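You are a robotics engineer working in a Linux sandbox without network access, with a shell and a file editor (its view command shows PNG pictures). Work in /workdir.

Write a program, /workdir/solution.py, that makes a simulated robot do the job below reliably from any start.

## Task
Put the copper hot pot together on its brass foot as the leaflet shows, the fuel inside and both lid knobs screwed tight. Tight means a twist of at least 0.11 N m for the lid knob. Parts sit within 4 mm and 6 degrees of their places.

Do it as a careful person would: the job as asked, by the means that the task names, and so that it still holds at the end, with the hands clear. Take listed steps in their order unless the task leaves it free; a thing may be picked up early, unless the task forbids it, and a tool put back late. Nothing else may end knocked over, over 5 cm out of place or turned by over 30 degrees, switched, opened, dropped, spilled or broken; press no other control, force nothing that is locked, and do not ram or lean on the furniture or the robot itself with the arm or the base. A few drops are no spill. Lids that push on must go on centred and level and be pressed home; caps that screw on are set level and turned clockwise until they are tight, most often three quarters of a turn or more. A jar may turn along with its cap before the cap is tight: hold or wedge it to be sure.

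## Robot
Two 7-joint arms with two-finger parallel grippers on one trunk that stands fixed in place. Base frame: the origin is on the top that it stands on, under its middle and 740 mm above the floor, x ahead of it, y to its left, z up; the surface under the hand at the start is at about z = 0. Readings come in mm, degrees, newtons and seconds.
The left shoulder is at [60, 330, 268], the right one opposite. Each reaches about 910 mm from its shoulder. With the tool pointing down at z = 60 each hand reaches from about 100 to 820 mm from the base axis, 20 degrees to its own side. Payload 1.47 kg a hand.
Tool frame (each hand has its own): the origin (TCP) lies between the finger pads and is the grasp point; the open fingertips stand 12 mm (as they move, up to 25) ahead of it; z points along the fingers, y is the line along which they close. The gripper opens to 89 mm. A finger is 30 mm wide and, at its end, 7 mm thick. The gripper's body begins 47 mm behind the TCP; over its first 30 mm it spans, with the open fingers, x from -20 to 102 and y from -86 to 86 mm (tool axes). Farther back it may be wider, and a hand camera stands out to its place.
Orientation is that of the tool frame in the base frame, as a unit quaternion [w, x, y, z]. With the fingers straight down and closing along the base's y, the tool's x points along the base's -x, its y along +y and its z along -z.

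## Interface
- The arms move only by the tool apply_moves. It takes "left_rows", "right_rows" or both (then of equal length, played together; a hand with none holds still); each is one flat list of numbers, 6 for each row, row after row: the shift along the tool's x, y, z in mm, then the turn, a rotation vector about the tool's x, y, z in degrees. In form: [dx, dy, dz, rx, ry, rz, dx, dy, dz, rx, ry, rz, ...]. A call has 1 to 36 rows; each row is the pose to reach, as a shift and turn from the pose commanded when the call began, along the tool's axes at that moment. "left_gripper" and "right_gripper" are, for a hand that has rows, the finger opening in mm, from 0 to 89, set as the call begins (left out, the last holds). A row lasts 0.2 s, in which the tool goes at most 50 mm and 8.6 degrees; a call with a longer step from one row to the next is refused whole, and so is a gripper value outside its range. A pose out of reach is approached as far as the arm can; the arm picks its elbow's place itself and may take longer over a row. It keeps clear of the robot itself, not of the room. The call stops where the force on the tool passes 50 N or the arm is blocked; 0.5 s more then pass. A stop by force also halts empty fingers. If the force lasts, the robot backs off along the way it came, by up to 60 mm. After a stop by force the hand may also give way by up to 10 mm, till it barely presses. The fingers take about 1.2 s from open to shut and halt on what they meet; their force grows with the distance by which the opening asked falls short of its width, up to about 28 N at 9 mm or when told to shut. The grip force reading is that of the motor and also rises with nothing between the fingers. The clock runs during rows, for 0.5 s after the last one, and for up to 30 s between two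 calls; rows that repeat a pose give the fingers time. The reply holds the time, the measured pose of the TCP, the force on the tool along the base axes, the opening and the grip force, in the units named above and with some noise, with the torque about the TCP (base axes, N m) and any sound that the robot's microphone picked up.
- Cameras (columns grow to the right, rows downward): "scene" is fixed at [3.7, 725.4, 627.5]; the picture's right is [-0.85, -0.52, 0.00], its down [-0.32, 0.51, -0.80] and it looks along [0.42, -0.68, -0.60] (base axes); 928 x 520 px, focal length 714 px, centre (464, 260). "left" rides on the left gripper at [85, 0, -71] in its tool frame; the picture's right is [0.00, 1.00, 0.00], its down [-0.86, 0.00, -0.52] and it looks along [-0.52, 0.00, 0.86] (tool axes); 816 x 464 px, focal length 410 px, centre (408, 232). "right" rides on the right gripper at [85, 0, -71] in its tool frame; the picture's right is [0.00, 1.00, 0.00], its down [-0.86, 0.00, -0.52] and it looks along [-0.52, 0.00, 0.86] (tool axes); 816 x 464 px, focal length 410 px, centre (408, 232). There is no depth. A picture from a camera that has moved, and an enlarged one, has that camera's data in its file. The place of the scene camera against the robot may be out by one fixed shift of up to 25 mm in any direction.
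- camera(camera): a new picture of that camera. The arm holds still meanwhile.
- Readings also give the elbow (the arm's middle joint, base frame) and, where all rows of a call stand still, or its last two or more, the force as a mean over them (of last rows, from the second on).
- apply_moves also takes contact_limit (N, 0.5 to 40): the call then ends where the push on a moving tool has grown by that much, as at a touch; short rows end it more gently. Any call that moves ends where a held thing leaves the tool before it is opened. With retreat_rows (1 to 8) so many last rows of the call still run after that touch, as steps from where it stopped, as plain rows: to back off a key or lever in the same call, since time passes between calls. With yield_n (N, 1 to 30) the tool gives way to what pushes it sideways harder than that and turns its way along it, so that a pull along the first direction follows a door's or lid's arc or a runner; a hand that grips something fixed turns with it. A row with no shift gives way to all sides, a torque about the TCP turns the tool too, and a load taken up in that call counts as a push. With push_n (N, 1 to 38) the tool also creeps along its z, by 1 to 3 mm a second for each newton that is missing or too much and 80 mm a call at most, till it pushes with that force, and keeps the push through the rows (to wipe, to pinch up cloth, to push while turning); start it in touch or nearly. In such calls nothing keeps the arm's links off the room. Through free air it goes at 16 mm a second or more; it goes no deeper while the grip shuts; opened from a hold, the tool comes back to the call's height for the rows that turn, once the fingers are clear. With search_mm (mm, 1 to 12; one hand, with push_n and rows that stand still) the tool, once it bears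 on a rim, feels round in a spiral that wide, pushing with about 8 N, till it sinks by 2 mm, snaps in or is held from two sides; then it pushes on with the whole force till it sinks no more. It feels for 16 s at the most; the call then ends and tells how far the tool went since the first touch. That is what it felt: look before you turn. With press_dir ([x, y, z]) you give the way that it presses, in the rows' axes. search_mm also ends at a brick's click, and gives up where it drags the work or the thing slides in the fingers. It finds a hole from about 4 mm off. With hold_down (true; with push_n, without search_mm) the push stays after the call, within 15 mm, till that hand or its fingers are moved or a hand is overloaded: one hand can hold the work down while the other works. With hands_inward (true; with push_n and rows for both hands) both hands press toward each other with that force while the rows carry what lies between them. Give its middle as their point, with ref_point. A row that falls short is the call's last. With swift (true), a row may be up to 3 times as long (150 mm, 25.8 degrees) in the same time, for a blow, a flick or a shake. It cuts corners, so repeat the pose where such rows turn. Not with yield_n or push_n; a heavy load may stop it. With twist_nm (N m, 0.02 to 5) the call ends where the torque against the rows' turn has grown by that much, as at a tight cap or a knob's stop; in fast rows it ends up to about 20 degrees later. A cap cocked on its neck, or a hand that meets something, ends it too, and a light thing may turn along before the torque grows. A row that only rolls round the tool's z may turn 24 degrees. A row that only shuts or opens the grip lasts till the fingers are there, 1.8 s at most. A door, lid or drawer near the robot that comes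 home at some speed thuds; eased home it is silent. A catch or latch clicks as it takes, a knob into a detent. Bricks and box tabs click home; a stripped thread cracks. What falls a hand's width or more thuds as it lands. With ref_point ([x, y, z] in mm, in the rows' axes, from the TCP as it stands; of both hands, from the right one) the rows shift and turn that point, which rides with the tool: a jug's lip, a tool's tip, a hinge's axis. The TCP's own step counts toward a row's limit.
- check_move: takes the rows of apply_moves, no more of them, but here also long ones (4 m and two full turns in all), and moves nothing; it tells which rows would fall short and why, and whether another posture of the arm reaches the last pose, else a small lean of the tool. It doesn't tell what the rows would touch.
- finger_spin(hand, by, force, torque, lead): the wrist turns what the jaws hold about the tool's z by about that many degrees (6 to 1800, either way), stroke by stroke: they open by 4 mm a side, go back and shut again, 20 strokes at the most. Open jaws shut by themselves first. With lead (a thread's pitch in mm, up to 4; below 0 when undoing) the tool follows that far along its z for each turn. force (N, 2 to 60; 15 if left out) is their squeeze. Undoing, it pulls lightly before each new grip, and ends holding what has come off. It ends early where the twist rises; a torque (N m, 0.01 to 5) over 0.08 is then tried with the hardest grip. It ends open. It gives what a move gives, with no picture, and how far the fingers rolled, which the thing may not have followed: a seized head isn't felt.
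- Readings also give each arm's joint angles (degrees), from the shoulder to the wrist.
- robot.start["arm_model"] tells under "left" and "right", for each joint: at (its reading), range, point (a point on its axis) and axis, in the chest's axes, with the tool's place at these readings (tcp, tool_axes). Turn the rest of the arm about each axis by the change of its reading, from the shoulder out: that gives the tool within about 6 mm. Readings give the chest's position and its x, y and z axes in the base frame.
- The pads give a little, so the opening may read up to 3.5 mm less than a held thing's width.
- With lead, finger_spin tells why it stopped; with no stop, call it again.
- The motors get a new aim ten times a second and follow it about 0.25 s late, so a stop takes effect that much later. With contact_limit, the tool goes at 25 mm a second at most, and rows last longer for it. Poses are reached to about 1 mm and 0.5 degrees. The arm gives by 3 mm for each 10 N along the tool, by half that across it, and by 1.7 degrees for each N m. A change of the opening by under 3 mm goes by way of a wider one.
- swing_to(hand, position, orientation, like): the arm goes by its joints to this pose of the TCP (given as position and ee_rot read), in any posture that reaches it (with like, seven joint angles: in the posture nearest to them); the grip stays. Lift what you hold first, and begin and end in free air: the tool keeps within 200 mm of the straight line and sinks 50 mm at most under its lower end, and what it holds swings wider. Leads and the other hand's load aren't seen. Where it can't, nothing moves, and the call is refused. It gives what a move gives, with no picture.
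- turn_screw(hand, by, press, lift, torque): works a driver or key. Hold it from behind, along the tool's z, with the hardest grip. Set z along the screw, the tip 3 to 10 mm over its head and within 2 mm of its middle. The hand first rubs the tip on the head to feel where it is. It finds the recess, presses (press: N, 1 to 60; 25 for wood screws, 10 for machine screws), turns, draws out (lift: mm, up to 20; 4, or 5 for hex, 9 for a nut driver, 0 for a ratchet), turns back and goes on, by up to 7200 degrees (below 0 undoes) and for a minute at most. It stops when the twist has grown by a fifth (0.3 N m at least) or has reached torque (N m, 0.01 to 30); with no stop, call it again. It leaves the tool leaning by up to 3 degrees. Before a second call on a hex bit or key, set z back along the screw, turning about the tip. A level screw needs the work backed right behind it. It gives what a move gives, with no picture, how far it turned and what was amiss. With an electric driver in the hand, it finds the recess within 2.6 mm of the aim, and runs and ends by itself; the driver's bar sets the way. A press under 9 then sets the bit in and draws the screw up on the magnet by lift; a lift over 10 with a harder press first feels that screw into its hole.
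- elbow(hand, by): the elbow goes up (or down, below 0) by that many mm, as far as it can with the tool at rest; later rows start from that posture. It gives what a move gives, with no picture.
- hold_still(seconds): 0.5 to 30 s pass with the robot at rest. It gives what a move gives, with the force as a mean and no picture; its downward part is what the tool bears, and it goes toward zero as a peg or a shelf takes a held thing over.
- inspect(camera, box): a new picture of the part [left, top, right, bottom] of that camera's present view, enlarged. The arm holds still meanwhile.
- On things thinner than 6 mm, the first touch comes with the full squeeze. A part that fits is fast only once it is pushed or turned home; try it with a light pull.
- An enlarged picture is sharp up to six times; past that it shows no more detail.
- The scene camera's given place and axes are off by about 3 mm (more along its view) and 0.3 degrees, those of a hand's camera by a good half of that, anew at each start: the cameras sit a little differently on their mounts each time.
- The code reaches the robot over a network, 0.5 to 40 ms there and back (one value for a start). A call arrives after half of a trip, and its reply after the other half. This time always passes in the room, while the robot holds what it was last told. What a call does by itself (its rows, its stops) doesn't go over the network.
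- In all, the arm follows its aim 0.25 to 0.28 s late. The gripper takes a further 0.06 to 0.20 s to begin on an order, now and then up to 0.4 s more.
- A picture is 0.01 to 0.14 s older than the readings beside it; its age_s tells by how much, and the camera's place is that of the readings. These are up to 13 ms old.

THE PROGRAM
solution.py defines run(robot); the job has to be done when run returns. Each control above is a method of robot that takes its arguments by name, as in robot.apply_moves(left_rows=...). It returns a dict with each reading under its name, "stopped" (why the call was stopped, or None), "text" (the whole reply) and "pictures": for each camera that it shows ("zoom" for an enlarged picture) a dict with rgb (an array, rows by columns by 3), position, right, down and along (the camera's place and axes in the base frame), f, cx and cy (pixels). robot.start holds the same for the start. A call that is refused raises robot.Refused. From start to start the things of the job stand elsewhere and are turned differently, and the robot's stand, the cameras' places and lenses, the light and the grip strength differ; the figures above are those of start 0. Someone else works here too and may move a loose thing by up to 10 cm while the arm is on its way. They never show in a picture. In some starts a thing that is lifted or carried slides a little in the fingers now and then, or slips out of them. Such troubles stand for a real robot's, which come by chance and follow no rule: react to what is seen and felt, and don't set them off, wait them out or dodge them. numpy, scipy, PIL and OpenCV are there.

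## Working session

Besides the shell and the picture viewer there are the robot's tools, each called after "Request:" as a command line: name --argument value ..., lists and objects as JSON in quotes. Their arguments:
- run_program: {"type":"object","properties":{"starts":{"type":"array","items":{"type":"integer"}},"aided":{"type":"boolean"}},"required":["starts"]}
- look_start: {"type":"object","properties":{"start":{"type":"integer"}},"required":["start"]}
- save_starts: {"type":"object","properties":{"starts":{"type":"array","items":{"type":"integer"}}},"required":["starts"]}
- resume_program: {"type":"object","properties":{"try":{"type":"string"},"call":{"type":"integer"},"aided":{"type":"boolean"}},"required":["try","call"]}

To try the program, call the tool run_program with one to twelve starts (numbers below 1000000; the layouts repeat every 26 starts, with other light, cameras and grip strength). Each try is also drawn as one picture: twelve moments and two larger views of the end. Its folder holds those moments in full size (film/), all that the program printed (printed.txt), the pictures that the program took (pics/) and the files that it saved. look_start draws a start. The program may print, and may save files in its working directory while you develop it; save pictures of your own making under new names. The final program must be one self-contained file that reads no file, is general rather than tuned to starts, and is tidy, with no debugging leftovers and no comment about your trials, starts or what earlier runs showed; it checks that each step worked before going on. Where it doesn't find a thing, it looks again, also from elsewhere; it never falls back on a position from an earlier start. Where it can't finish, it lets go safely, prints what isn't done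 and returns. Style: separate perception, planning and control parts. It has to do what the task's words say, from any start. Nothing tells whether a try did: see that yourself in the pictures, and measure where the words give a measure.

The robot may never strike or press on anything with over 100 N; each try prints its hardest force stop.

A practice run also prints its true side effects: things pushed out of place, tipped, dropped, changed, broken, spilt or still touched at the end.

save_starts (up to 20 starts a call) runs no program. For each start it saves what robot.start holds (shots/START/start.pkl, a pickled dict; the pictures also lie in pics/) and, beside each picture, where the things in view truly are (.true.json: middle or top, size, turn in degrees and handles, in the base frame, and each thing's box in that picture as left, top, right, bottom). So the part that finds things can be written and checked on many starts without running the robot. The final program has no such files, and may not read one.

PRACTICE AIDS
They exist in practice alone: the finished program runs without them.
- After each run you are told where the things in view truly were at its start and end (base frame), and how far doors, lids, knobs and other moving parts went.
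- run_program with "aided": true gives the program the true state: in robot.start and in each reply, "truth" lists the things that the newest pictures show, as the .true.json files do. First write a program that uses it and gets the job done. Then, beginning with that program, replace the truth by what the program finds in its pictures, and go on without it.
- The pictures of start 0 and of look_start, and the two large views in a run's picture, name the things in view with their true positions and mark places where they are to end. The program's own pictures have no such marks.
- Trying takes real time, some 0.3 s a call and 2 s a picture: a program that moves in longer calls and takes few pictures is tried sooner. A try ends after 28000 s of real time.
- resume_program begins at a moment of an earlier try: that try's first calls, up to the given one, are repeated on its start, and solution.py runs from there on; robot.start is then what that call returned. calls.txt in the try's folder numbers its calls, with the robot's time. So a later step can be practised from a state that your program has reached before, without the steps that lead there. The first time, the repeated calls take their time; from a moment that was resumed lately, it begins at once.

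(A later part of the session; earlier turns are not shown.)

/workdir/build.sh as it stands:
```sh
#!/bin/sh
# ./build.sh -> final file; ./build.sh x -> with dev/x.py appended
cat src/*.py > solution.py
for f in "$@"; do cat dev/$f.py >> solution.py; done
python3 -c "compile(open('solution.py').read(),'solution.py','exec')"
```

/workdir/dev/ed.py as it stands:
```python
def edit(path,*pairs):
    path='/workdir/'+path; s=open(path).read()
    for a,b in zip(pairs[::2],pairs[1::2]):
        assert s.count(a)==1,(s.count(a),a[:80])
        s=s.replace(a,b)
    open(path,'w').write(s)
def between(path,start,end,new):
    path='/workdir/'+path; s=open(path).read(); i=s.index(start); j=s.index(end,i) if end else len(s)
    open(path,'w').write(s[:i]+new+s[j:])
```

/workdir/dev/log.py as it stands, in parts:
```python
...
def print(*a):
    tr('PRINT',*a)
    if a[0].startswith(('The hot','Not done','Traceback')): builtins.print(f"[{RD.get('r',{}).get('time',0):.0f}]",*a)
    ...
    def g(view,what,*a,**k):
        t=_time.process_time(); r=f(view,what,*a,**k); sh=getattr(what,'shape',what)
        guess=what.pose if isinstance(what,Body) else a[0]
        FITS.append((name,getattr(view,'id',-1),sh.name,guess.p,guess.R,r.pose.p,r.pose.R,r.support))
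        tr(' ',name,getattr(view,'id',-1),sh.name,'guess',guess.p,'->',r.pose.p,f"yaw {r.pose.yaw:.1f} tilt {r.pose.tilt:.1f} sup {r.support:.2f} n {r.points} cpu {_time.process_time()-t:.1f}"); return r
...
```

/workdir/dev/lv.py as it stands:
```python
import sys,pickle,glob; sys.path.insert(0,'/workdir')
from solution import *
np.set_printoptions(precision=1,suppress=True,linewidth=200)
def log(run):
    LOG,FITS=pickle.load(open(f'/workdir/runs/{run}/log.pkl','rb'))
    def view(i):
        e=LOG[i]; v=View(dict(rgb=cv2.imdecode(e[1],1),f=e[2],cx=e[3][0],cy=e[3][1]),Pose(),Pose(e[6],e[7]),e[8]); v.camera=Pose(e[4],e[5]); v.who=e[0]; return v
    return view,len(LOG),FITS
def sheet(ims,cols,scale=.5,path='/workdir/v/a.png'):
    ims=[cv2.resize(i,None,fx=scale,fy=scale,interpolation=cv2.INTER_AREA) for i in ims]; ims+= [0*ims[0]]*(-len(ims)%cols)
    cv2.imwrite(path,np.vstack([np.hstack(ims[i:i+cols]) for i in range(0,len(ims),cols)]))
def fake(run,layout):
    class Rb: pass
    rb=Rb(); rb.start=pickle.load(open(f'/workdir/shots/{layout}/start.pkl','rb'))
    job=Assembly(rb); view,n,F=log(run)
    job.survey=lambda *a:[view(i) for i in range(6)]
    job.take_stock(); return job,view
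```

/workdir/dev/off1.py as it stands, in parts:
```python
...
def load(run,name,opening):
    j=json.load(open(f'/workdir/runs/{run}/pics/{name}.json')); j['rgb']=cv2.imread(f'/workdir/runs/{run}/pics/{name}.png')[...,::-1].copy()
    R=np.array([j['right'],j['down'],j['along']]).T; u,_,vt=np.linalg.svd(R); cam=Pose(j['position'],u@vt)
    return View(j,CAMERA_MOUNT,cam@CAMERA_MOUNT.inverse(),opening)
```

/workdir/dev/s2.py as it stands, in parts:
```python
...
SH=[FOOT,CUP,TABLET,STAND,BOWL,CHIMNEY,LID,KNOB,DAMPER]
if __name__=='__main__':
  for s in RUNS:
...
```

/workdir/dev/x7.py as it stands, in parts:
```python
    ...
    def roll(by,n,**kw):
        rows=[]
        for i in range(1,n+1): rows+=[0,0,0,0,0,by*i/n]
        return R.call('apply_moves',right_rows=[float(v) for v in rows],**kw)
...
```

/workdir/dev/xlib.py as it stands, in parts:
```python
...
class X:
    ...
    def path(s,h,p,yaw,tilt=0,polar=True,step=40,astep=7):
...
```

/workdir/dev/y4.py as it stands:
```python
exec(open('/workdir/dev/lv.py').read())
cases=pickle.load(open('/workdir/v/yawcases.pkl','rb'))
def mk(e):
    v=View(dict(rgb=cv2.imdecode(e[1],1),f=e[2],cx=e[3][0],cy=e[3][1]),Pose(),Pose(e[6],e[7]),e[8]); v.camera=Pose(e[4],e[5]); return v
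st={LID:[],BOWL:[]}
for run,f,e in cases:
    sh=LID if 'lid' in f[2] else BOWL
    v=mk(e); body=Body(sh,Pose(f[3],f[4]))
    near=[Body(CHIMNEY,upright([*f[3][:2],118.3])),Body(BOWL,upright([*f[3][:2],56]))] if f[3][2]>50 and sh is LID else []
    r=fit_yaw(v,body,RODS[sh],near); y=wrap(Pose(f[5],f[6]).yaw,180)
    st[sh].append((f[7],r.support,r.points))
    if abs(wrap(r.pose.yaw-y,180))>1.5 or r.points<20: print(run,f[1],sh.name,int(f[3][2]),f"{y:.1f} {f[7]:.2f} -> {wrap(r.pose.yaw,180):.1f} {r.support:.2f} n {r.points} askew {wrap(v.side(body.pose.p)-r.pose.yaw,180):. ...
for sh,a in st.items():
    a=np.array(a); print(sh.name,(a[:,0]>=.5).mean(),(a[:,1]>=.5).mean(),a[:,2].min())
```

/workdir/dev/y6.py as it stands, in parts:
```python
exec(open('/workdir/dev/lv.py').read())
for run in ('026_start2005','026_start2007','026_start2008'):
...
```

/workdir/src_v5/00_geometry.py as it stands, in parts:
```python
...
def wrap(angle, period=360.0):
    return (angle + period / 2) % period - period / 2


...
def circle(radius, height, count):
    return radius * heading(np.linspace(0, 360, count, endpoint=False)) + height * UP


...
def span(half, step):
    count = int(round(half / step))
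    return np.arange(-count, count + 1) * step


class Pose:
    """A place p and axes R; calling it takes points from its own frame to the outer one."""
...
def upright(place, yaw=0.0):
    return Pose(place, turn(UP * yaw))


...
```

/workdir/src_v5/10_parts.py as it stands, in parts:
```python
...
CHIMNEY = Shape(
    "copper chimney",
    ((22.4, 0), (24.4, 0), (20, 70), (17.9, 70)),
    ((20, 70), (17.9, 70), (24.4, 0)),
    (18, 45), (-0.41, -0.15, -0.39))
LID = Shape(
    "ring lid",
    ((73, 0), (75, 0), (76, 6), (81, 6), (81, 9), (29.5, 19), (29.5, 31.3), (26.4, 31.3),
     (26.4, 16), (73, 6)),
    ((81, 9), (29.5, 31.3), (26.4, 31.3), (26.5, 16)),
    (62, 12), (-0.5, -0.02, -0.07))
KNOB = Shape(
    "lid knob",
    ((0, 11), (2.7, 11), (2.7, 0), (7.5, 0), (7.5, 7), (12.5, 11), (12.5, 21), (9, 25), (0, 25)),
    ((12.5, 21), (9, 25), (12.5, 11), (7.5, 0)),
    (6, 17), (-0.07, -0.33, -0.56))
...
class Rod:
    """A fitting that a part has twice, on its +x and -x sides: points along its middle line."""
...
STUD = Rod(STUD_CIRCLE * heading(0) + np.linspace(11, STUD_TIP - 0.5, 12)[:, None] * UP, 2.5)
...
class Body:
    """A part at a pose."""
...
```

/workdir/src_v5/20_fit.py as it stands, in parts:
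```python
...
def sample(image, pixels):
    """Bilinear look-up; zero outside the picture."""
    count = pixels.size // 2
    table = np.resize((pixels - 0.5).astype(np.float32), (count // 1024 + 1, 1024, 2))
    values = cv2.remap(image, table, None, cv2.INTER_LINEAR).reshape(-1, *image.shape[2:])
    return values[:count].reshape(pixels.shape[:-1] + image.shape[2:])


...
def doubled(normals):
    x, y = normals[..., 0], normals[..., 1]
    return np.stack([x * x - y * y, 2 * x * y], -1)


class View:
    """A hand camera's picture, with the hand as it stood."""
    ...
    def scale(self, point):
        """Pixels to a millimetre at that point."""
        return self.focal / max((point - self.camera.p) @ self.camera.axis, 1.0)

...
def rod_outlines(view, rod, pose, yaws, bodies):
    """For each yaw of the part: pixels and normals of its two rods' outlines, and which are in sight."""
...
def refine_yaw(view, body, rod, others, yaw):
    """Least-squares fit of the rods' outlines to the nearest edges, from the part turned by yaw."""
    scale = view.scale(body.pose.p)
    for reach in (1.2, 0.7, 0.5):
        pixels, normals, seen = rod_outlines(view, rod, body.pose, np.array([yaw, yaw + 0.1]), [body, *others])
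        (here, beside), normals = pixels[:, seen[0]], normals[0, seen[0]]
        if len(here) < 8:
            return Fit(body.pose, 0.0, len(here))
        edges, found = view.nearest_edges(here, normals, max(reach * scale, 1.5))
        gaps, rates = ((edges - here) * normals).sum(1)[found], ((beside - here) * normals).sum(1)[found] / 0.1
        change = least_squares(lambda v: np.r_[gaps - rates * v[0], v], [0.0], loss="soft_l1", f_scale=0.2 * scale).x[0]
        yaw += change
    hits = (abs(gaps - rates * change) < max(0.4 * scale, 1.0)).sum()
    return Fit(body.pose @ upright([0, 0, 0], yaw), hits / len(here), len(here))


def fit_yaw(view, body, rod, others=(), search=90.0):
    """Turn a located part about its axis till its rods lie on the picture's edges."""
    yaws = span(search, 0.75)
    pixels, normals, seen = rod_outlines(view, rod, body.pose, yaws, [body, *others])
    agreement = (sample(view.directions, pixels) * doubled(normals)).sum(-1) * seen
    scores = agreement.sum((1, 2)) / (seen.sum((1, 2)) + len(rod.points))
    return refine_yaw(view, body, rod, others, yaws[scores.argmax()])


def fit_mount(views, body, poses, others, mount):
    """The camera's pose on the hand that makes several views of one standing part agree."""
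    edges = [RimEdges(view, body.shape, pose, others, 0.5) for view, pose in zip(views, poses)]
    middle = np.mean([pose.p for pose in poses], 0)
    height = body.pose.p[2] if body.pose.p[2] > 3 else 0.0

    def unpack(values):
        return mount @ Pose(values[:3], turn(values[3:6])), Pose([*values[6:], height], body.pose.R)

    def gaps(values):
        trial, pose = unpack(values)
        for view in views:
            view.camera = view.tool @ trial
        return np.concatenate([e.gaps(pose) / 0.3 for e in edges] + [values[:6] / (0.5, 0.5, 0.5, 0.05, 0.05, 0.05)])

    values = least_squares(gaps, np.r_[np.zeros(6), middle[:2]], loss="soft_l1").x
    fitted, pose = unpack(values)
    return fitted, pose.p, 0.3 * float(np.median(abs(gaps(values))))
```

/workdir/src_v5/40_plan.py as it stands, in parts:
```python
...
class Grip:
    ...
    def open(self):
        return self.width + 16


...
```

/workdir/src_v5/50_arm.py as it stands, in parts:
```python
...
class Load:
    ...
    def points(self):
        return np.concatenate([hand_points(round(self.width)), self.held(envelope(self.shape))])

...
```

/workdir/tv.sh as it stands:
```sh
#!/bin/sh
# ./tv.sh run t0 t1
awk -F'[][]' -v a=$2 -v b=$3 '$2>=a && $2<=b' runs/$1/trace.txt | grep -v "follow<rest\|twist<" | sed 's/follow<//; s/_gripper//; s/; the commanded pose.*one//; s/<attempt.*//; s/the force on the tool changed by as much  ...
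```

```bash
cd /workdir && ./tv.sh 028_start2021 1324 1380 200 | grep -v "check\|travel<" | sed 's/ J \[.*//' | cut -c1-165 | head -24; ./tv.sh 028_start2021 4070 4140 200 | grep -v "check\|travel<" | sed 's/ J \[.*//' | cut -c1-165 | grep -v "screw_knob\|look "| head -30; python3 - <<'E'
exec(open('/workdir/dev/lv.py').read().replace('from solution import *','exec(open("/workdir/src_v5/00_geometry.py").read()+open("/workdir/src_v5/10_parts.py").read()+open("/workdir/src_v5/20_fit.py").read())'))
view,n,F=log('028_start2021')
sheet([view(i).rgb[...,::-1] for i in (144,145,146,186)],2,.7)
E
```

```text
[1324.8] mv l 6 {'push_n': 6} -> [266.7 121. 159.6] yaw 70 J7 81 w 24.8 F [-0.8, 1.3, 6.5] Tz 0.02 start_knob<fit_knob<fit
[1334.3] mv l 5 {'push_n': 6, 'search_mm': 2} -> [266.5 122.6 149.9] yaw 70 J7 82 w 24.8 F [0.0, 0.7, 1.2] Tz 0.01 stopped in row 5 (left hand): it sank and bears ag
[1337.0] mv l 11 {'push_n': 2, 'twist_nm': 0.07} -> [266.3 123.7 149.6] yaw -10 J7 14 w 24.8 F [-1.1, 0.7, 2.9] Tz -0.01 screw_knob<fit_knob<fit
[1338.2] mv l 1 {'left': 33.0} -> [266.1 123.7 148.5] yaw -10 J7 14 w 32.7 F [1.0, 0.2, -0.4] Tz 0.01 set_fingers<screw_knob<fit_knob
[1339.9] mv l 6 {'swift': True} -> [267.1 124.1 151.3] yaw 70 J7 83 w 32.7 F [-0.3, -0.2, -1.4] Tz -0.01 move<screw_knob<fit_knob
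[1341.5] mv l 1 {'left': 0.0} -> [266.4 123.7 151.4] yaw 70 J7 83 w 24.4 F [0.1, 0.1, 0.0] Tz -0.01 set_fingers<screw_knob<fit_knob
[1344.2] mv l 11 {'push_n': 2, 'twist_nm': 0.07} -> [266.8 124. 151.4] yaw -10 J7 14 w 24.4 F [-0.6, 0.0, 3.8] Tz 0.04 screw_knob<fit_knob<fit
[1345.7] mv l 1 {'left': 33.0} -> [266.9 124. 150.3] yaw -10 J7 15 w 32.5 F [0.5, -0.8, -0.3] Tz 0.01 set_fingers<screw_knob<fit_knob
[1347.2] mv l 5 {'swift': True} -> [266.5 124. 150.7] yaw 70 J7 84 w 32.5 F [-0.5, -0.2, -0.8] Tz -0.02 move<screw_knob<fit_knob
[1348.6] mv l 1 {'left': 0.0} -> [266.6 124. 150.7] yaw 70 J7 84 w 24.6 F [-0.2, 0.0, 1.3] Tz -0.01 set_fingers<screw_knob<fit_knob
[1351.3] mv l 11 {'push_n': 2, 'twist_nm': 0.07} -> [266.4 124.4 150.7] yaw -10 J7 15 w 24.6 F [-0.1, 0.6, 0.3] Tz 0.0 screw_knob<fit_knob<fit
[1352.5] mv l 1 {'left': 33.0} -> [266.4 124.4 150.7] yaw -10 J7 15 w 32.9 F [-0.7, 1.0, -0.9] Tz 0.01 set_fingers<screw_knob<fit_knob
[1354.2] mv l 6 {'swift': True} -> [266.8 123.4 151.2] yaw 70 J7 84 w 32.9 F [0.5, 0.7, -0.1] Tz -0.03 move<screw_knob<fit_knob
[1355.4] mv l 1 {'left': 0.0} -> [266.3 124.1 151.3] yaw 70 J7 84 w 24.7 F [-0.5, -0.3, 0.6] Tz -0.04 set_fingers<screw_knob<fit_knob
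[1358.2] mv l 11 {'push_n': 2, 'twist_nm': 0.07} -> [266.6 123.9 151.3] yaw -10 J7 16 w 24.7 F [-0.5, -0.2, 3.6] Tz -0.03 screw_knob<fit_knob<fit
[1359.6] mv l 1 {'left': 33.0} -> [266.7 124. 150. ] yaw -10 J7 16 w 32.3 F [-0.8, -0.9, 0.2] Tz -0.02 set_fingers<screw_knob<fit_knob
[1361.2] mv l 5 {'swift': True} -> [266.1 124.8 150.2] yaw 70 J7 85 w 32.3 F [0.0, 0.2, 0.0] Tz -0.02 move<screw_knob<fit_knob
[1362.5] mv l 1 {'left': 0.0} -> [265.8 124.4 150.2] yaw 70 J7 85 w 24.7 F [0.1, 0.1, 0.3] Tz -0.01 set_fingers<screw_knob<fit_knob
[1365.3] mv l 11 {'push_n': 2, 'twist_nm': 0.07} -> [266.2 124.7 150.2] yaw -10 J7 16 w 24.7 F [-0.6, 0.2, 0.9] Tz 0.0 screw_knob<fit_knob<fit
[1366.2] mv l 1 {'left': 33.0} -> [266.2 124.7 150.1] yaw -10 J7 16 w 32.3 F [0.8, -0.2, 0.5] Tz -0.02 set_fingers<screw_knob<fit_knob
[1367.9] mv l 5 {'swift': True} -> [266.3 123.9 151.1] yaw 70 J7 86 w 32.3 F [0.5, -0.2, 0.2] Tz -0.01 move<screw_knob<fit_knob
[1369.2] mv l 1 {'left': 0.0} -> [266.4 123.7 150.8] yaw 70 J7 86 w 24.8 F [-0.2, -0.7, -0.5] Tz 0.0 set_fingers<screw_knob<fit_knob
[1372.0] mv l 11 {'push_n': 2, 'twist_nm': 0.07} -> [266.8 123.8 150.6] yaw -10 J7 17 w 24.8 F [-0.2, 0.1, 2.6] Tz 0.02 screw_knob<fit_knob<fit
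[1373.1] mv l 1 {'left': 33.0} -> [266.5 124. 149.6] yaw -10 J7 17 w 32.3 F [0.2, 0.4, -0.8] Tz -0.02 set_fingers<screw_knob<fit_knob
[4070.8] FALLEN 24 [186, 187, 188] lid knob at [263.8 128.5 127.6] reach 24 -> [263.9 129. 127.8] tilt 1 sup 0.90
[4070.8] PRINT Moving the lid knob to a free place; it is tilted by 1 degrees.
[4070.8] RESCUES 200 [('r', '0.3 w25 lean 15 rest 0.0'), ('r', '0.3 w25 lean 1 rest 0.0')]
[4097.4] mv r 1 {'right': 37.0} -> [272.6 156.4 236.7] yaw 70 J7 -5 w 37.3 F [0.2, 0.2, -0.2] Tz 0.0 set_fingers<rescue<fetch
[4101.7] mv r 19 {'contact_limit': 5} -> [265.4 133.8 149.9] yaw 70 J7 -6 w 37.3 F [-0.3, -0.6, -0.3] Tz -0.03 rescue<fetch<fit
[4103.1] mv r 1 {'right': 0.0} -> [265.4 133.8 149.9] yaw 71 J7 -6 w 24.8 F [-0.7, 0.0, -0.6] Tz 0.0 set_fingers<rescue<fetch
[4104.2] mv r 3 {} -> [264.6 135. 174.1] yaw 71 J7 -5 w 24.8 F [-0.3, 0.5, 0.3] Tz -0.01 move<line<rescue
[4109.6] mv r 15 {'contact_limit': 4} -> [394.9 67.9 38.3] yaw 60 J7 -2 w 24.4 F [1.1, 0.0, 0.3] Tz -0.01 stopped in row 10 (right hand): TOUCH; the commanded pose n
[4110.7] mv r 1 {'right': 38.4} -> [394.9 67.8 38.3] yaw 60 J7 -2 w 38.5 F [-0.3, -0.2, -0.3] Tz -0.03 set_fingers<let_go<release
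[4111.9] mv r 3 {} -> [394.8 67.3 65.3] yaw 60 J7 -1 w 38.5 F [-0.4, 1.1, 0.3] Tz 0.0 move<line<rise
[4116.1] fit_standing 189 brass foot guess [213.4 87.4 0. ] -> [212.8 87. 0. ] yaw 0.0 tilt 0.0 sup 0.84 n 122
[4122.4] fit_standing 191 ring lid guess [212.3 86. 106.4] -> [206. 85.9 106.4] yaw 34.1 tilt 0.0 sup 0.87 n 222
[4122.4] fit_standing 191 copper chimney guess [214. 85.6 118.5] -> [207.8 86.6 118.5] yaw 29.4 tilt 0.0 sup 0.81 n 113
[4122.4] fit_yaw 191 copper bowl guess [206.9 86.2 56.2] -> [206.9 86.2 56.2] yaw 30.6 tilt 0.0 sup 0.29 n 48
[4122.4] fit_standing 190 lid knob guess [156.2 53.5 115. ] -> [150.4 53.1 115. ] yaw -0.0 tilt 0.0 sup 0.90 n 118
[4122.4] KNOB True lid [ -7.5 -1.6 106.4] twist 0.8 r 64.5 z 8.6
[4122.4] plan lid knob [392.1 63.7 0. ] ('right', 'cost 1.07 best 1.07 yaw 105 lean 0.0 final 71 stroke 80', array([261.9, 118.9, 115.9])) 240
[4128.7] fit_standing 192 lid knob guess [392.1 63.7 0. ] -> [392.4 63.3 -0.2] yaw -11.1 tilt 0.0 sup 0.97 n 122
[4130.1] mv r 3 {'right': 41.0} -> [391. 62.1 63.2] yaw 105 J7 44 w 41.3 F [-0.7, 0.5, -0.3] Tz -0.02 move<line<grip
[4130.9] fit_standing 193 lid knob guess [392.4 63.3 -0.2] -> [392.5 63.5 0.3] yaw -11.1 tilt 0.0 sup 0.86 n 130
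[4133.1] mv r 7 {'contact_limit': 4} -> [392.1 63.2 34.9] yaw 105 J7 43 w 41.3 F [-0.3, 0.3, 0.3] Tz 0.02 lower<grip<pick
[4134.4] mv r 1 {'right': 0.0} -> [392.2 63.2 34.9] yaw 105 J7 42 w 23.9 F [-0.9, -0.3, 0.2] Tz 0.0 set_fingers<grip<pick
[4135.3] mv r 2 {} -> [391.7 63.1 51.3] yaw 105 J7 44 w 23.9 F [0.6, 0.6, 0.4] Tz 0.0 move<line<rise
[4138.9] fit_standing 194 ring lid guess [206. 85.9 106.4] -> [206.1 85.3 106.4] yaw 30.6 tilt 0.0 sup 0.86 n 125
[4138.9] fit_held 195 lid knob guess [261.6 119.2 138.7] -> [261.8 120.2 139.2] yaw -45.6 tilt 1.2 sup 0.90 n 110
[4138.9] fit_yaw 195 ring lid guess [206.1 85.3 106.4] -> [206.1 85.3 106.4] yaw 33.6 tilt 0.0 sup 0.91 n 22
```

View /workdir/v/a.png

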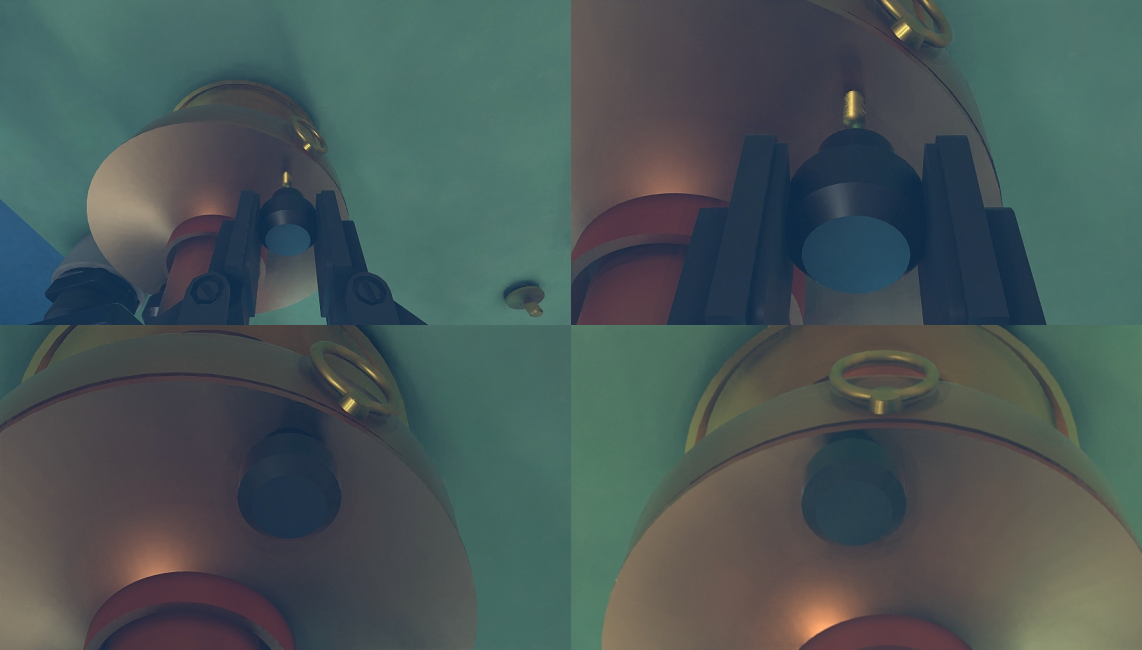

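```bash
cd /workdir && ./build.sh; python3 - <<'E'
exec(open('/workdir/dev/lv.py').read())
view,n,F=log('028_start2021')
ims=[]
for i in (145,147,148,187,188,195):
    v=view(i); im=v.rgb[...,::-1].copy()
    if i in (145,195):
        f=[x for x in F if x[0]=='fit_yaw' and x[1]==i][0]
        for pose,c in ((Pose(f[3],f[4]),(0,0,255)),(Pose(f[5],f[6]),(0,255,0))):
            p,_,se=rod_outlines(v,STUD,pose,np.array([0.]),[])
            for q in p[se]: cv2.circle(im,q.astype(int).tolist(),1,c,-1)
    im=np.clip(im*1.7,0,255).astype(np.uint8)
    ims.append(im[20:400,200:620])
sheet(ims,3,.9)
E
```

```text
(no output)
```

View /workdir/v/a.png

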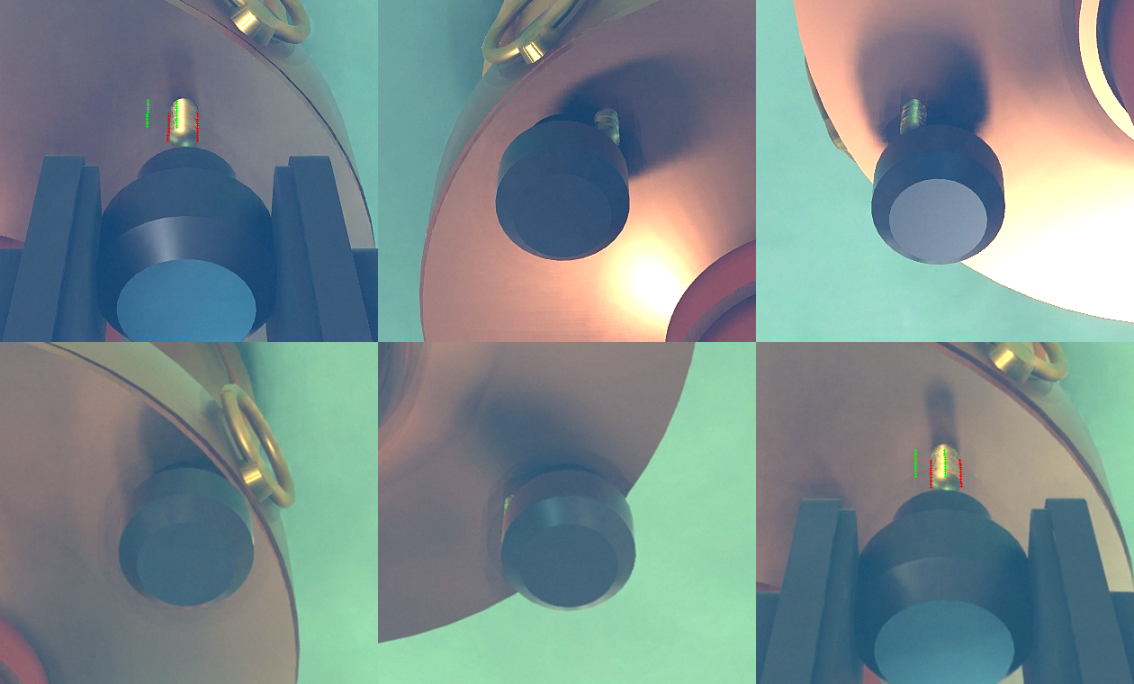

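```bash
cd /workdir && cat > dev/z1.py <<'E'
exec(open('/workdir/dev/lv.py').read())
cases=[]
for p in sorted(glob.glob('/workdir/runs/0[12]*/log.pkl')):
    run=p.split('/')[-2]
    if int(run[:3]) not in (16,18,20,21,22,23,26,27,28): continue
    LOG,F=pickle.load(open(p,'rb'))
    for k,f in enumerate(F):
        if f[0]=='fit_yaw' and 'lid' in f[2]:
            who=LOG[f[1]][0]
            kind='knob' if 'start_knob' in who else 'held' if 'seat<' in who else 'pot' if f[3][2]>50 else 'table'
            knob=[g for g in F if g[1]==f[1] and g[0]=='fit_held' and 'knob' in g[2]]
            cases.append((run,f,LOG[f[1]],kind,Pose(knob[-1][5],knob[-1][6]) if knob else None))
print(Counter(c[3] for c in cases))
pickle.dump(cases,open('/workdir/v/studcases.pkl','wb'))
for kind in ('knob','held'):
    a=np.array([(wrap(Pose(f[5],f[6]).yaw-Pose(f[3],f[4]).yaw),f[7]) for r,f,e,k,_ in cases if k==kind])
    print(kind,np.histogram(abs(a[:,0]),(0,.5,1,1.5,2,2.5,3,4,6,20))[0],np.histogram(a[:,1],(0,.3,.5,.7,.9,1.01))[0])
print([(r[:3]+r[9:],f[1],round(wrap(Pose(f[5],f[6]).yaw-Pose(f[3],f[4]).yaw),1),round(f[7],2)) for r,f,e,k,_ in cases if k=='knob' and abs(wrap(Pose(f[5],f[6]).yaw-Pose(f[3],f[4]).yaw))>1.5])
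E
python3 dev/z1.py | sed 's/np.float64//g'
```

```text
Counter({'knob': 115, 'table': 78, 'pot': 76, 'held': 62})
knob [101   8   0   0   1   1   4   0   0] [ 0  1 16 48 50]
held [46  7  1  2  0  3  3  0  0] [ 1  5 19 23 14]
[('0166', 46, 3.2, (0.86)), ('0168', 42, 2.5, (0.86)), ('021142', 56, 2.4, (0.41)), ('0231007', 59, 4.0, (0.5)), ('0282021', 145, 3.9, (0.5)), ('0282021', 195, 3.0, (0.91))]
```

```bash
cd /workdir && cat > dev/z2.py <<'E'
exec(open('/workdir/dev/lv.py').read())
cases=pickle.load(open('/workdir/v/studcases.pkl','rb'))
def mk(e):
    v=View(dict(rgb=cv2.imdecode(e[1],1),f=e[2],cx=e[3][0],cy=e[3][1]),Pose(),Pose(e[6],e[7]),e[8]); v.camera=Pose(e[4],e[5]); return v
def setup(c):
    run,f,e,kind,knob=c
    v=mk(e); body=Body(LID,Pose(f[3],f[4]))
    near={'knob':[Body(KNOB,knob)] if knob else [],'pot':[Body(CHIMNEY,upright([*f[3][:2],118.3]))]}.get(kind,[])
    return v,body,near
if __name__=='__main__':
  out=[]
  for c in cases:
    v,body,near=setup(c); yaws=span(90 if c[3] in('pot','table') else 15,.375)
    def agree(r):
        px,n,seen=rod_outlines(v,Rod(STUD.points,r),body.pose,yaws,[body,*near] if r==2.5 else [])
        return (sample(v.directions,px)*doubled(n)).sum(-1),seen,px
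    a,seen,px=agree(2.5); b=agree(3.9)[0]; b2=agree(5)[0]
    # colour
    def col(r): return sample(v.tones,rod_outlines(v,Rod(STUD.points,r),body.pose,yaws,[])[0])
    o1,o2=col(3.6),col(5.0); k=12
    ins=np.stack([col(r) for r in (.4,1.1,1.8)])
    fl=2*v.edge_floor
    dev=np.linalg.norm(ins-o1,axis=-1); sat=lambda d:d/(d+6*fl)
    blob=sat(dev).mean(0)-sat(np.linalg.norm(o1-o2,axis=-1))
    tn=lambda r: sample(v.tint,rod_outlines(v,Rod(STUD.points,r),body.pose,yaws,[])[0])
    den=seen.sum((1,2))+k
    S=[(x*seen).sum((1,2))/den for x in (a,a-np.maximum(b,0),a-np.maximum((b+b2)/2,0),blob,blob+a-np.maximum(b,0))]
    out.append((yaws,np.array(S)))
  pickle.dump(out,open('/workdir/v/z2.pkl','wb'))
E
time python3 dev/z2.py; cat > dev/z3.py <<'E'
exec(open('/workdir/dev/lv.py').read())
cases=pickle.load(open('/workdir/v/studcases.pkl','rb')); out=pickle.load(open('/workdir/v/z2.pkl','rb'))
R=[]
for i,(c,(yaws,S)) in enumerate(zip(cases,out)):
    f=c[1]; old=wrap(Pose(f[5],f[6]).yaw-Pose(f[3],f[4]).yaw,180); y=yaws[S.argmax(1)]
    t=np.median(y); far=abs(wrap(yaws-t,180))>1.8
    R.append((S[:,~far].max(1),S[:,far].max(1)))
    if abs(wrap(y-old,180)).max()>1.3: print(i,c[0][:3]+c[0][9:],f[1],c[3],f"{old:.1f} {f[7]:.2f}",y,(100*S.max(1)).astype(int))
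R=np.array(R); np.set_printoptions(precision=2)
print(np.percentile(R[:,0],(0,2,10,50),axis=0).T); print(np.percentile(R[:,0]-R[:,1],(0,2,10,50),axis=0).T)
E
python3 dev/z3.py
```

```text
6 01612 35 held -1.8 0.55 [1.1 1.1 1.1 2.2 1.1] [ 58  57  58  45 101]
17 0162 38 held -0.0 0.95 [0.  0.  0.  1.5 0. ] [54 54 54 35 88]
23 01620 48 held -3.4 0.09 [0.8 0.8 0.8 1.9 0.8] [55 55 55 33 87]
34 0166 46 knob 3.2 0.86 [3.  3.  3.  0.8 0.4] [36 34 29 29 60]
42 0168 34 held 1.2 0.73 [-0.8 -1.1 -1.1 -0.8 -0.8] [ 64  61  63  49 111]
44 0168 42 knob 2.5 0.86 [-0.4 -0.4 -0.4  0.4 -0.4] [49 47 41 32 79]
98 020119 49 knob 0.1 0.59 [  0.   0.   0. -15.   0.] [46 44 43 33 73]
138 021141 37 pot -0.0 0.73 [ 0.  -2.6  0.   0.4  0.4] [39 30 27 36 60]
145 021142 56 knob 2.4 0.41 [0.4 0.4 0.4 0.4 0.4] [45 41 36 23 65]
160 021150 35 held -0.0 0.86 [1.1 1.1 1.1 2.6 1.1] [59 59 58 36 90]
194 0231006 43 held -0.9 0.59 [ 0.8  0.8  0.8 -0.8  0.8] [53 52 52 33 84]
201 0231007 59 knob 4.0 0.50 [-0.4 -0.4  2.6 -0.4 -0.4] [38 35 31 30 66]
260 0262005 44 pot -23.4 0.67 [ 0.  -0.4 -0.4 -0.4 -0.4] [45 38 43 32 71]
323 0282021 145 knob 3.9 0.50 [-0.4 -0.4 -0.4  0.  -0.4] [41 39 35 34 71]
324 0282021 195 knob 3.0 0.91 [0.  0.  3.  0.8 0. ] [39 36 32 30 63]
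[[0.35 0.4  0.48 0.59]
 [0.23 0.32 0.4  0.51]
 [0.28 0.3  0.4  0.51]
 [0.16 0.24 0.3  0.39]
 [0.43 0.6  0.72 0.89]]
[[ 0.01  0.06  0.13  0.26]
 [-0.07  0.06  0.16  0.33]
 [-0.03  0.05  0.19  0.32]
 [-0.13  0.01  0.07  0.18]
 [-0.17  0.12  0.34  0.57]]
real	1m4.188s
user	1m2.350s
sys	0m1.962s
```

```bash
cd /workdir && cat > dev/z4.py <<'E'
exec(open('/workdir/dev/z2.py').read().split("if __name__")[0])
out=[]
for c in cases:
    v,body,near=setup(c); step=1.0/v.scale(body.pose.p)/1.13; yaws=span(90 if c[3] in('pot','table') else 15,step)
    def agree(r):
        px,n,seen=rod_outlines(v,Rod(STUD.points,r),body.pose,yaws,[body,*near] if r==2.5 else [])
        return (sample(v.directions,px)*doubled(n)).sum(-1),seen,px
    a,seen,px=agree(2.5); b=agree(3.9)[0]; k=12
    en=np.linalg.norm(v.directions,axis=2)
    def e(r): return sample(en,rod_outlines(v,Rod(STUD.points,r),body.pose,yaws,[])[0])
    eo=e(4.0); ei=(e(.6)+e(1.6))/2
    den=seen.sum((1,2))+k
    def pair(x,w):
        l,r=(x*seen)[...,:k].sum(2),(x*seen)[...,k:].sum(2); return (l+r-w*abs(l-r)).sum(1)/den
    S=[pair(a,0),pair(a-np.maximum(b,0),0),pair(a-np.maximum(b,0),.4),pair(a-eo+ei,0),pair(a+.5*(ei-eo),0),pair(a+.5*(ei-eo),.4)]
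    out.append((yaws,np.array(S)))
pickle.dump(out,open('/workdir/v/z2.pkl','wb'))
E
time python3 dev/z4.py; python3 dev/z3.py
```

```text
6 01612 35 held -1.8 0.55 [1.2 1.2 1.2 0.9 0.9 1.2] [ 58  57  53 101  80  73]
23 01620 48 held -3.4 0.09 [0.6 0.6 0.9 0.3 0.6 0.6] [55 55 52 95 75 69]
34 0166 46 knob 3.2 0.86 [0.2 0.2 0.2 0.2 0.2 0.2] [38 37 36 83 60 59]
42 0168 34 held 1.2 0.73 [-0.6 -0.9 -0.9  0.   0.   0. ] [ 64  61  58 113  88  84]
44 0168 42 knob 2.5 0.86 [-0.5 -0.5 -0.5 -0.5 -0.5 -0.5] [48 47 46 95 72 70]
138 021141 37 pot -0.0 0.73 [ 0.  -2.6 -2.6  0.4  0.   0. ] [39 32 24 73 55 46]
145 021142 56 knob 2.4 0.41 [0.3 0.3 0.3 0.3 0.3 0.3] [46 42 41 89 67 64]
179 022203 91 held -0.5 0.95 [0.3 0.6 0.6 1.2 0.9 1.2] [ 62  62  60 100  81  77]
194 0231006 43 held -0.9 0.59 [0.9 0.9 0.9 0.3 0.9 0.3] [53 52 52 97 74 72]
201 0231007 59 knob 4.0 0.50 [-0.3 -0.3 -0.3 -0.3 -0.3 -0.3] [39 36 34 85 62 59]
260 0262005 44 pot -23.4 0.67 [ 0.  -0.4  0.  -0.4 -0.4  0. ] [45 37 35 75 59 55]
323 0282021 145 knob 3.9 0.50 [-0.3 -0.3 -0.3 -0.3 -0.3 -0.3] [41 40 35 88 65 60]
324 0282021 195 knob 3.0 0.91 [0. 0. 0. 0. 0. 0.] [39 36 33 83 61 56]
[[0.04 0.4  0.48 0.59]
 [0.01 0.3  0.4  0.51]
 [0.   0.26 0.36 0.49]
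 [0.08 0.75 0.85 0.99]
 [0.06 0.6  0.67 0.79]
 [0.05 0.56 0.63 0.76]]
[[-0.63  0.05  0.14  0.27]
 [-0.57  0.06  0.15  0.33]
 [-0.55  0.07  0.17  0.35]
 [-1.01  0.12  0.33  0.56]
 [-0.82  0.12  0.25  0.43]
 [-0.79  0.13  0.25  0.44]]
real	0m47.958s
user	0m47.418s
sys	0m0.688s
```

```bash
cd /workdir && python3 - <<'E'
import sys; sys.path.insert(0,'dev')
from ed import *
between('src/20_fit.py',"def fit_yaw(","def fit_mount",'''def fit_yaw(view, body, rod, others=(), search=90.0):
    """Turn a located part about its axis till its rods lie on the picture's edges, with none just beside them."""
    yaws = span(search, np.degrees(1 / view.scale(body.pose.p) / np.linalg.norm(rod.points[0])))
    pixels, normals, seen = rod_outlines(view, rod, body.pose, yaws, [body, *others])
    across = pixels - np.roll(pixels, len(rod.points), 2)
    inside, beside = (np.linalg.norm(sample(view.directions, pixels + by * across), axis=-1) for by in (-0.27, 0.3))
    agreement = (sample(view.directions, pixels) * doubled(normals)).sum(-1) + 0.5 * (inside - beside)
    scores = (agreement * seen).sum((1, 2)) / (seen.sum((1, 2)) + len(rod.points))
    return refine_yaw(view, body, rod, others, yaws[scores.argmax()])


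''')
edit('src/20_fit.py',"for reach in (1.2, 0.7, 0.5):\n        pixels, normals, seen = rod","for reach in (0.7, 0.5):\n        pixels, normals, seen = rod")
E
./build.sh; cat > dev/z5.py <<'E'
exec(open('/workdir/dev/z2.py').read().split("if __name__")[0])
import time; sup=[]; t0=time.time()
for i,c in enumerate(cases):
    v,body,near=setup(c); f=c[1]
    r=fit_yaw(v,body,STUD,near,{'knob':4,'held':15}.get(c[3],90))
    old=wrap(Pose(f[5],f[6]).yaw-body.pose.yaw,180); new=wrap(r.pose.yaw-body.pose.yaw,180); sup.append((f[7],r.support))
    if abs(wrap(new-old,180))>1 or r.support<.4: print(i,c[0][:3]+c[0][9:],f[1],c[3],f"{old:.1f} {f[7]:.2f} -> {new:.1f} {r.support:.2f} n {r.points}")
print((np.array(sup)>=.5).mean(0),(time.time()-t0)/len(cases))
E
python3 dev/z5.py; python3 dev/y4.py | grep -v "ring lid [01]"
```

```text
23 01620 48 held -3.4 0.09 -> -3.3 0.09 n 22
34 0166 46 knob 3.2 0.86 -> 0.1 0.73 n 22
35 0167 33 table -12.0 0.32 -> -12.0 0.32 n 44
44 0168 42 knob 2.5 0.86 -> -0.4 0.82 n 22
145 021142 56 knob 2.4 0.41 -> 0.3 0.82 n 22
201 0231007 59 knob 4.0 0.50 -> -0.3 0.68 n 22
247 0231029 36 table 37.2 0.40 -> 37.2 0.37 n 43
260 0262005 44 pot -23.4 0.67 -> -0.1 0.73 n 22
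308 0282019 67 held 0.2 0.46 -> 0.2 0.39 n 41
323 0282021 145 knob 3.9 0.50 -> -0.3 0.68 n 22
324 0282021 195 knob 3.0 0.91 -> 0.1 0.68 n 22
[0.9 0.9] 0.0727018935442691
016_start15 27 copper bowl 0 -11.4 0.42 -> -1.9 0.36 n 36 askew -72
016_start7 22 copper bowl 0 -15.9 0.33 -> -28.4 0.34 n 38 askew 74
020_start106 44 copper bowl 0 27.3 0.41 -> 35.7 0.44 n 48 askew 55
020_start121 27 copper bowl 55 -75.0 0.89 -> -75.0 0.78 n 18 askew -89
021_start135 31 copper bowl 0 18.1 0.31 -> 32.9 0.50 n 32 askew -78
023_start1006 31 copper bowl 0 78.7 0.63 -> 78.6 0.58 n 19 askew 85
023_start1007 27 copper bowl 0 82.6 0.68 -> 82.6 0.68 n 19 askew 83
023_start1012 23 copper bowl 0 -41.5 0.42 -> -36.9 0.46 n 48 askew 53
023_start1017 26 copper bowl 0 -14.0 0.44 -> -58.7 0.54 n 35 askew -76
026_start2005 29 copper bowl 0 -58.0 0.38 -> 65.5 0.30 n 30 askew -79
026_start2005 30 copper bowl 0 -58.3 0.49 -> -54.3 0.53 n 38 askew -74
026_start2007 26 copper bowl 0 18.5 0.35 -> 32.6 0.48 n 33 askew -78
026_start2011 46 copper bowl 0 -81.4 0.40 -> 86.7 0.33 n 48 askew -51
copper bowl 0.7760416666666666 0.7447916666666666 18.0
```

```bash
cd /workdir && ./tv.sh 028_start2019 775 870 200 | sed 's/ J \[.*//' | cut -c1-150 | uniq -c -f3 | head -50; python3 - <<'E'
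exec(open('/workdir/dev/lv.py').read())
view,n,F=log('028_start2019')
sheet([view(i).rgb[...,::-1] for i in (85,86,87,88,89,90)],3,.45)
E
```

```text
      1 [ 775.1] mv l 22 {'left': 89.0} -> [176. 188.1 159.5] yaw 185 J7 -151 w 88.6 F [0.2, 0.3, -1.0] Tz -0.02 move<travel<travel
      1 [ 775.8] look 87 views_round<look_closely<search
      1 [ 775.8] FALLEN 5 [85, 86, 87] lid knob at [157.3 297.7 12.5] reach 24 -> [155. 303.3 12.4] tilt 27 sup 0.54
      1 [ 775.8] PRINT Moving the lid knob to a free place; it is tilted by 27 degrees.
      1 [ 775.8] RESCUES 178 [('l', '2.9 w25 lean 27 rest 0.0'), ('l', '2.9 w25 lean 37 rest 0.0')]
      1 [ 797.8] mv l 28 {'left': 89.0} -> [189.2 273.2 116.3] yaw -10 J7 -26 w 88.6 F [-0.1, 0.6, 0.2] Tz -0.03 move<travel<travel
      1 [ 799.3] mv l 1 {'left': 37.0} -> [189.3 273.2 116.3] yaw -10 J7 -26 w 36.3 F [0.2, 0.0, -0.1] Tz -0.01 set_fingers<rescue<fetch
      1 [ 803.8] mv l 19 {'contact_limit': 5} -> [162.9 292. 55.1] yaw -10 J7 10 w 36.3 F [0.6, 0.7, 0.2] Tz 0.0 SHORT rescue<fetch<fit
      1 [ 804.5] mv l 1 {'left': 37.0} -> [162.9 292. 55.2] yaw -10 J7 10 w 36.3 F [-0.1, -0.5, 0.2] Tz 0.01 set_fingers<rescue<fetch
      1 [ 806.1] mv l 5 {} -> [188.4 273.3 116.4] yaw -10 J7 9 w 36.3 F [0.0, 0.0, -0.5] Tz 0.01 move<line<rescue
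      1 [ 806.1] PRINT Setback: the fingers did not get round the lid knob.
      1 [ 807.4] mv l 4 {} -> [187.4 272.8 177.6] yaw -10 J7 7 w 36.3 F [0.5, 0.0, 0.2] Tz 0.03 free_hands<build<run
      1 [ 812.2] mv l 17 {'left': 89.0} -> [224.2 616.6 330. ] yaw 67 J7 16 w 88.5 F [1.2, 0.1, 0.3] Tz -0.02 move<travel<travel
      1 [ 819.9] mv r 35 {'right': 89.0} -> [249.2 250.2 249.8] yaw -30 J7 -120 w 89.1 F [0.0, 0.0, 0.3] Tz -0.01 move<travel<travel
      1 [ 820.6] look 88 views_round<look_closely<search
      1 [ 820.6] fit_standing 88 lid knob guess [155. 303.3 0. ] -> [164.3 303.6 1.8] yaw 0.0 tilt 0.0 sup 0.42 n 132
      1 [ 825.9] mv r 18 {'right': 89.0} -> [262.9 284. 157.2] yaw 85 J7 -11 w 89.1 F [0.3, 0.0, 0.4] Tz 0.0 move<travel<travel
      1 [ 826.7] look 89 views_round<look_closely<search
      1 [ 826.7] check r row 2: the arm would meet the other arm; short by 20.0 mm and 24.0 degrees; another postur
      1 [ 826.7] check r row 3: the arm would meet the other arm; short by 20.0 mm and 34.0 degrees; another postur
      1 [ 826.7] check r row 2: the arm would meet the other arm; short by 27.0 mm and 22.0 degrees; no clear postu
      1 [ 826.7] check r row 1: the arm would meet the other arm; short by 45.0 mm and 22.0 degrees; no clear postu
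      1 [ 826.7] check r row 2: the arm would meet the other arm; short by 48.0 mm and 30.0 degrees; another postur
      1 [ 826.7] check r row 1: the arm would meet the other arm; short by 22.0 mm and 12.0 degrees; no clear postu
      1 [ 826.7] check r row 1: the arm would meet the other arm; short by 56.0 mm and 20.0 degrees; no clear postu
      1 [ 826.7] check r row 4: the arm would meet the other arm; short by 30.0 mm and 32.0 degrees; no clear postu
      1 [ 826.7] check r row 2: the arm would meet the other arm; short by 11.0 mm and 9.0 degrees; another posture
      1 [ 826.7] check r row 3: the arm would meet the other arm; short by 13.0 mm and 38.0 degrees; another postur
      1 [ 835.6] mv r 36 {'right': 89.0} -> [ 295.6 -598.2 316.4] yaw -57 J7 -52 w 89.1 F [0.2, -0.3, -0.1] Tz 0.0 move<travel<travel
      1 [ 837.0] mv r 4 {'right': 89.0} -> [ 223.6 -615.8 331.5] yaw -71 J7 -58 w 89.1 F [0.1, 0.3, -0.2] Tz -0.01 move<travel<travel
      1 [ 846.4] mv l 23 {'left': 89.0} -> [154.2 200.6 253.5] yaw -90 J7 -53 w 88.5 F [0.2, 1.2, 0.6] Tz -0.01 move<travel<travel
      1 [ 847.1] look 90 views_round<look_closely<search
      1 [ 847.1] FALLEN 6 [88, 89, 90] lid knob at [155. 303.3 12.4] reach 24 -> [156.7 305.2 13.7] tilt 68 sup 0.74
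      1 [ 847.1] PRINT Moving the lid knob to a free place; it is tilted by 68 degrees.
      1 [ 847.1] RESCUES 47 [('l', '4.4 w25 lean 26 rest 0.1'), ('l', '4.7 w25 lean 26 rest 0.1')]
      1 [ 847.1] check l row 4: the arm would meet the robot's body; short by 41.0 mm and 0.0 degrees; no clear pos
      1 [ 847.1] check l row 4: the arm would meet the robot's body; short by 25.0 mm and 0.0 degrees; no clear pos
      1 [ 865.2] mv l 18 {'left': 89.0} -> [224.2 615.9 328.2] yaw 7 J7 -36 w 88.5 F [0.0, -0.1, -1.0] Tz -0.03 move<travel<travel
      1 [ 865.2] check r row 11: the arm would meet the other arm; short by 34.0 mm and 6.0 degrees; no clear postu
      1 [ 865.2] check r row 11: the arm would meet the other arm; short by 45.0 mm and 9.0 degrees; no clear postu
      2 [ 865.2] check l row 6: the arm would meet the robot's body; short by 49.0 mm and 0.0 degrees; no clear pos
      1 [ 865.2] check l row 6: the arm would meet the robot's body; short by 48.0 mm and 0.0 degrees; no clear pos
      1 [ 865.2] check l row 6: the arm would meet the robot's body; short by 46.0 mm and 0.0 degrees; no clear pos
      1 [ 865.2] check r row 11: the arm would meet the other arm; short by 24.0 mm and 4.0 degrees; no clear postu
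      1 [ 865.2] check l row 6: the arm would meet the robot's body; short by 36.0 mm and 0.0 degrees; no clear pos
      1 [ 865.2] check r row 12: the arm would meet the robot's body; short by 38.0 mm and 0.0 degrees; no clear po
      1 [ 865.2] check l row 6: the arm would meet the robot's body; short by 49.0 mm and 0.0 degrees; no clear pos
      1 [ 865.2] check l row 6: the arm would meet the robot's body; short by 50.0 mm and 0.0 degrees; no clear pos
      1 [ 865.2] check l row 6: the arm would meet the robot's body; short by 45.0 mm and 0.0 degrees; no clear pos
      1 [ 865.2] check l row 6: the arm would meet the robot's body; short by 50.0 mm and 0.0 degrees; no clear pos
```

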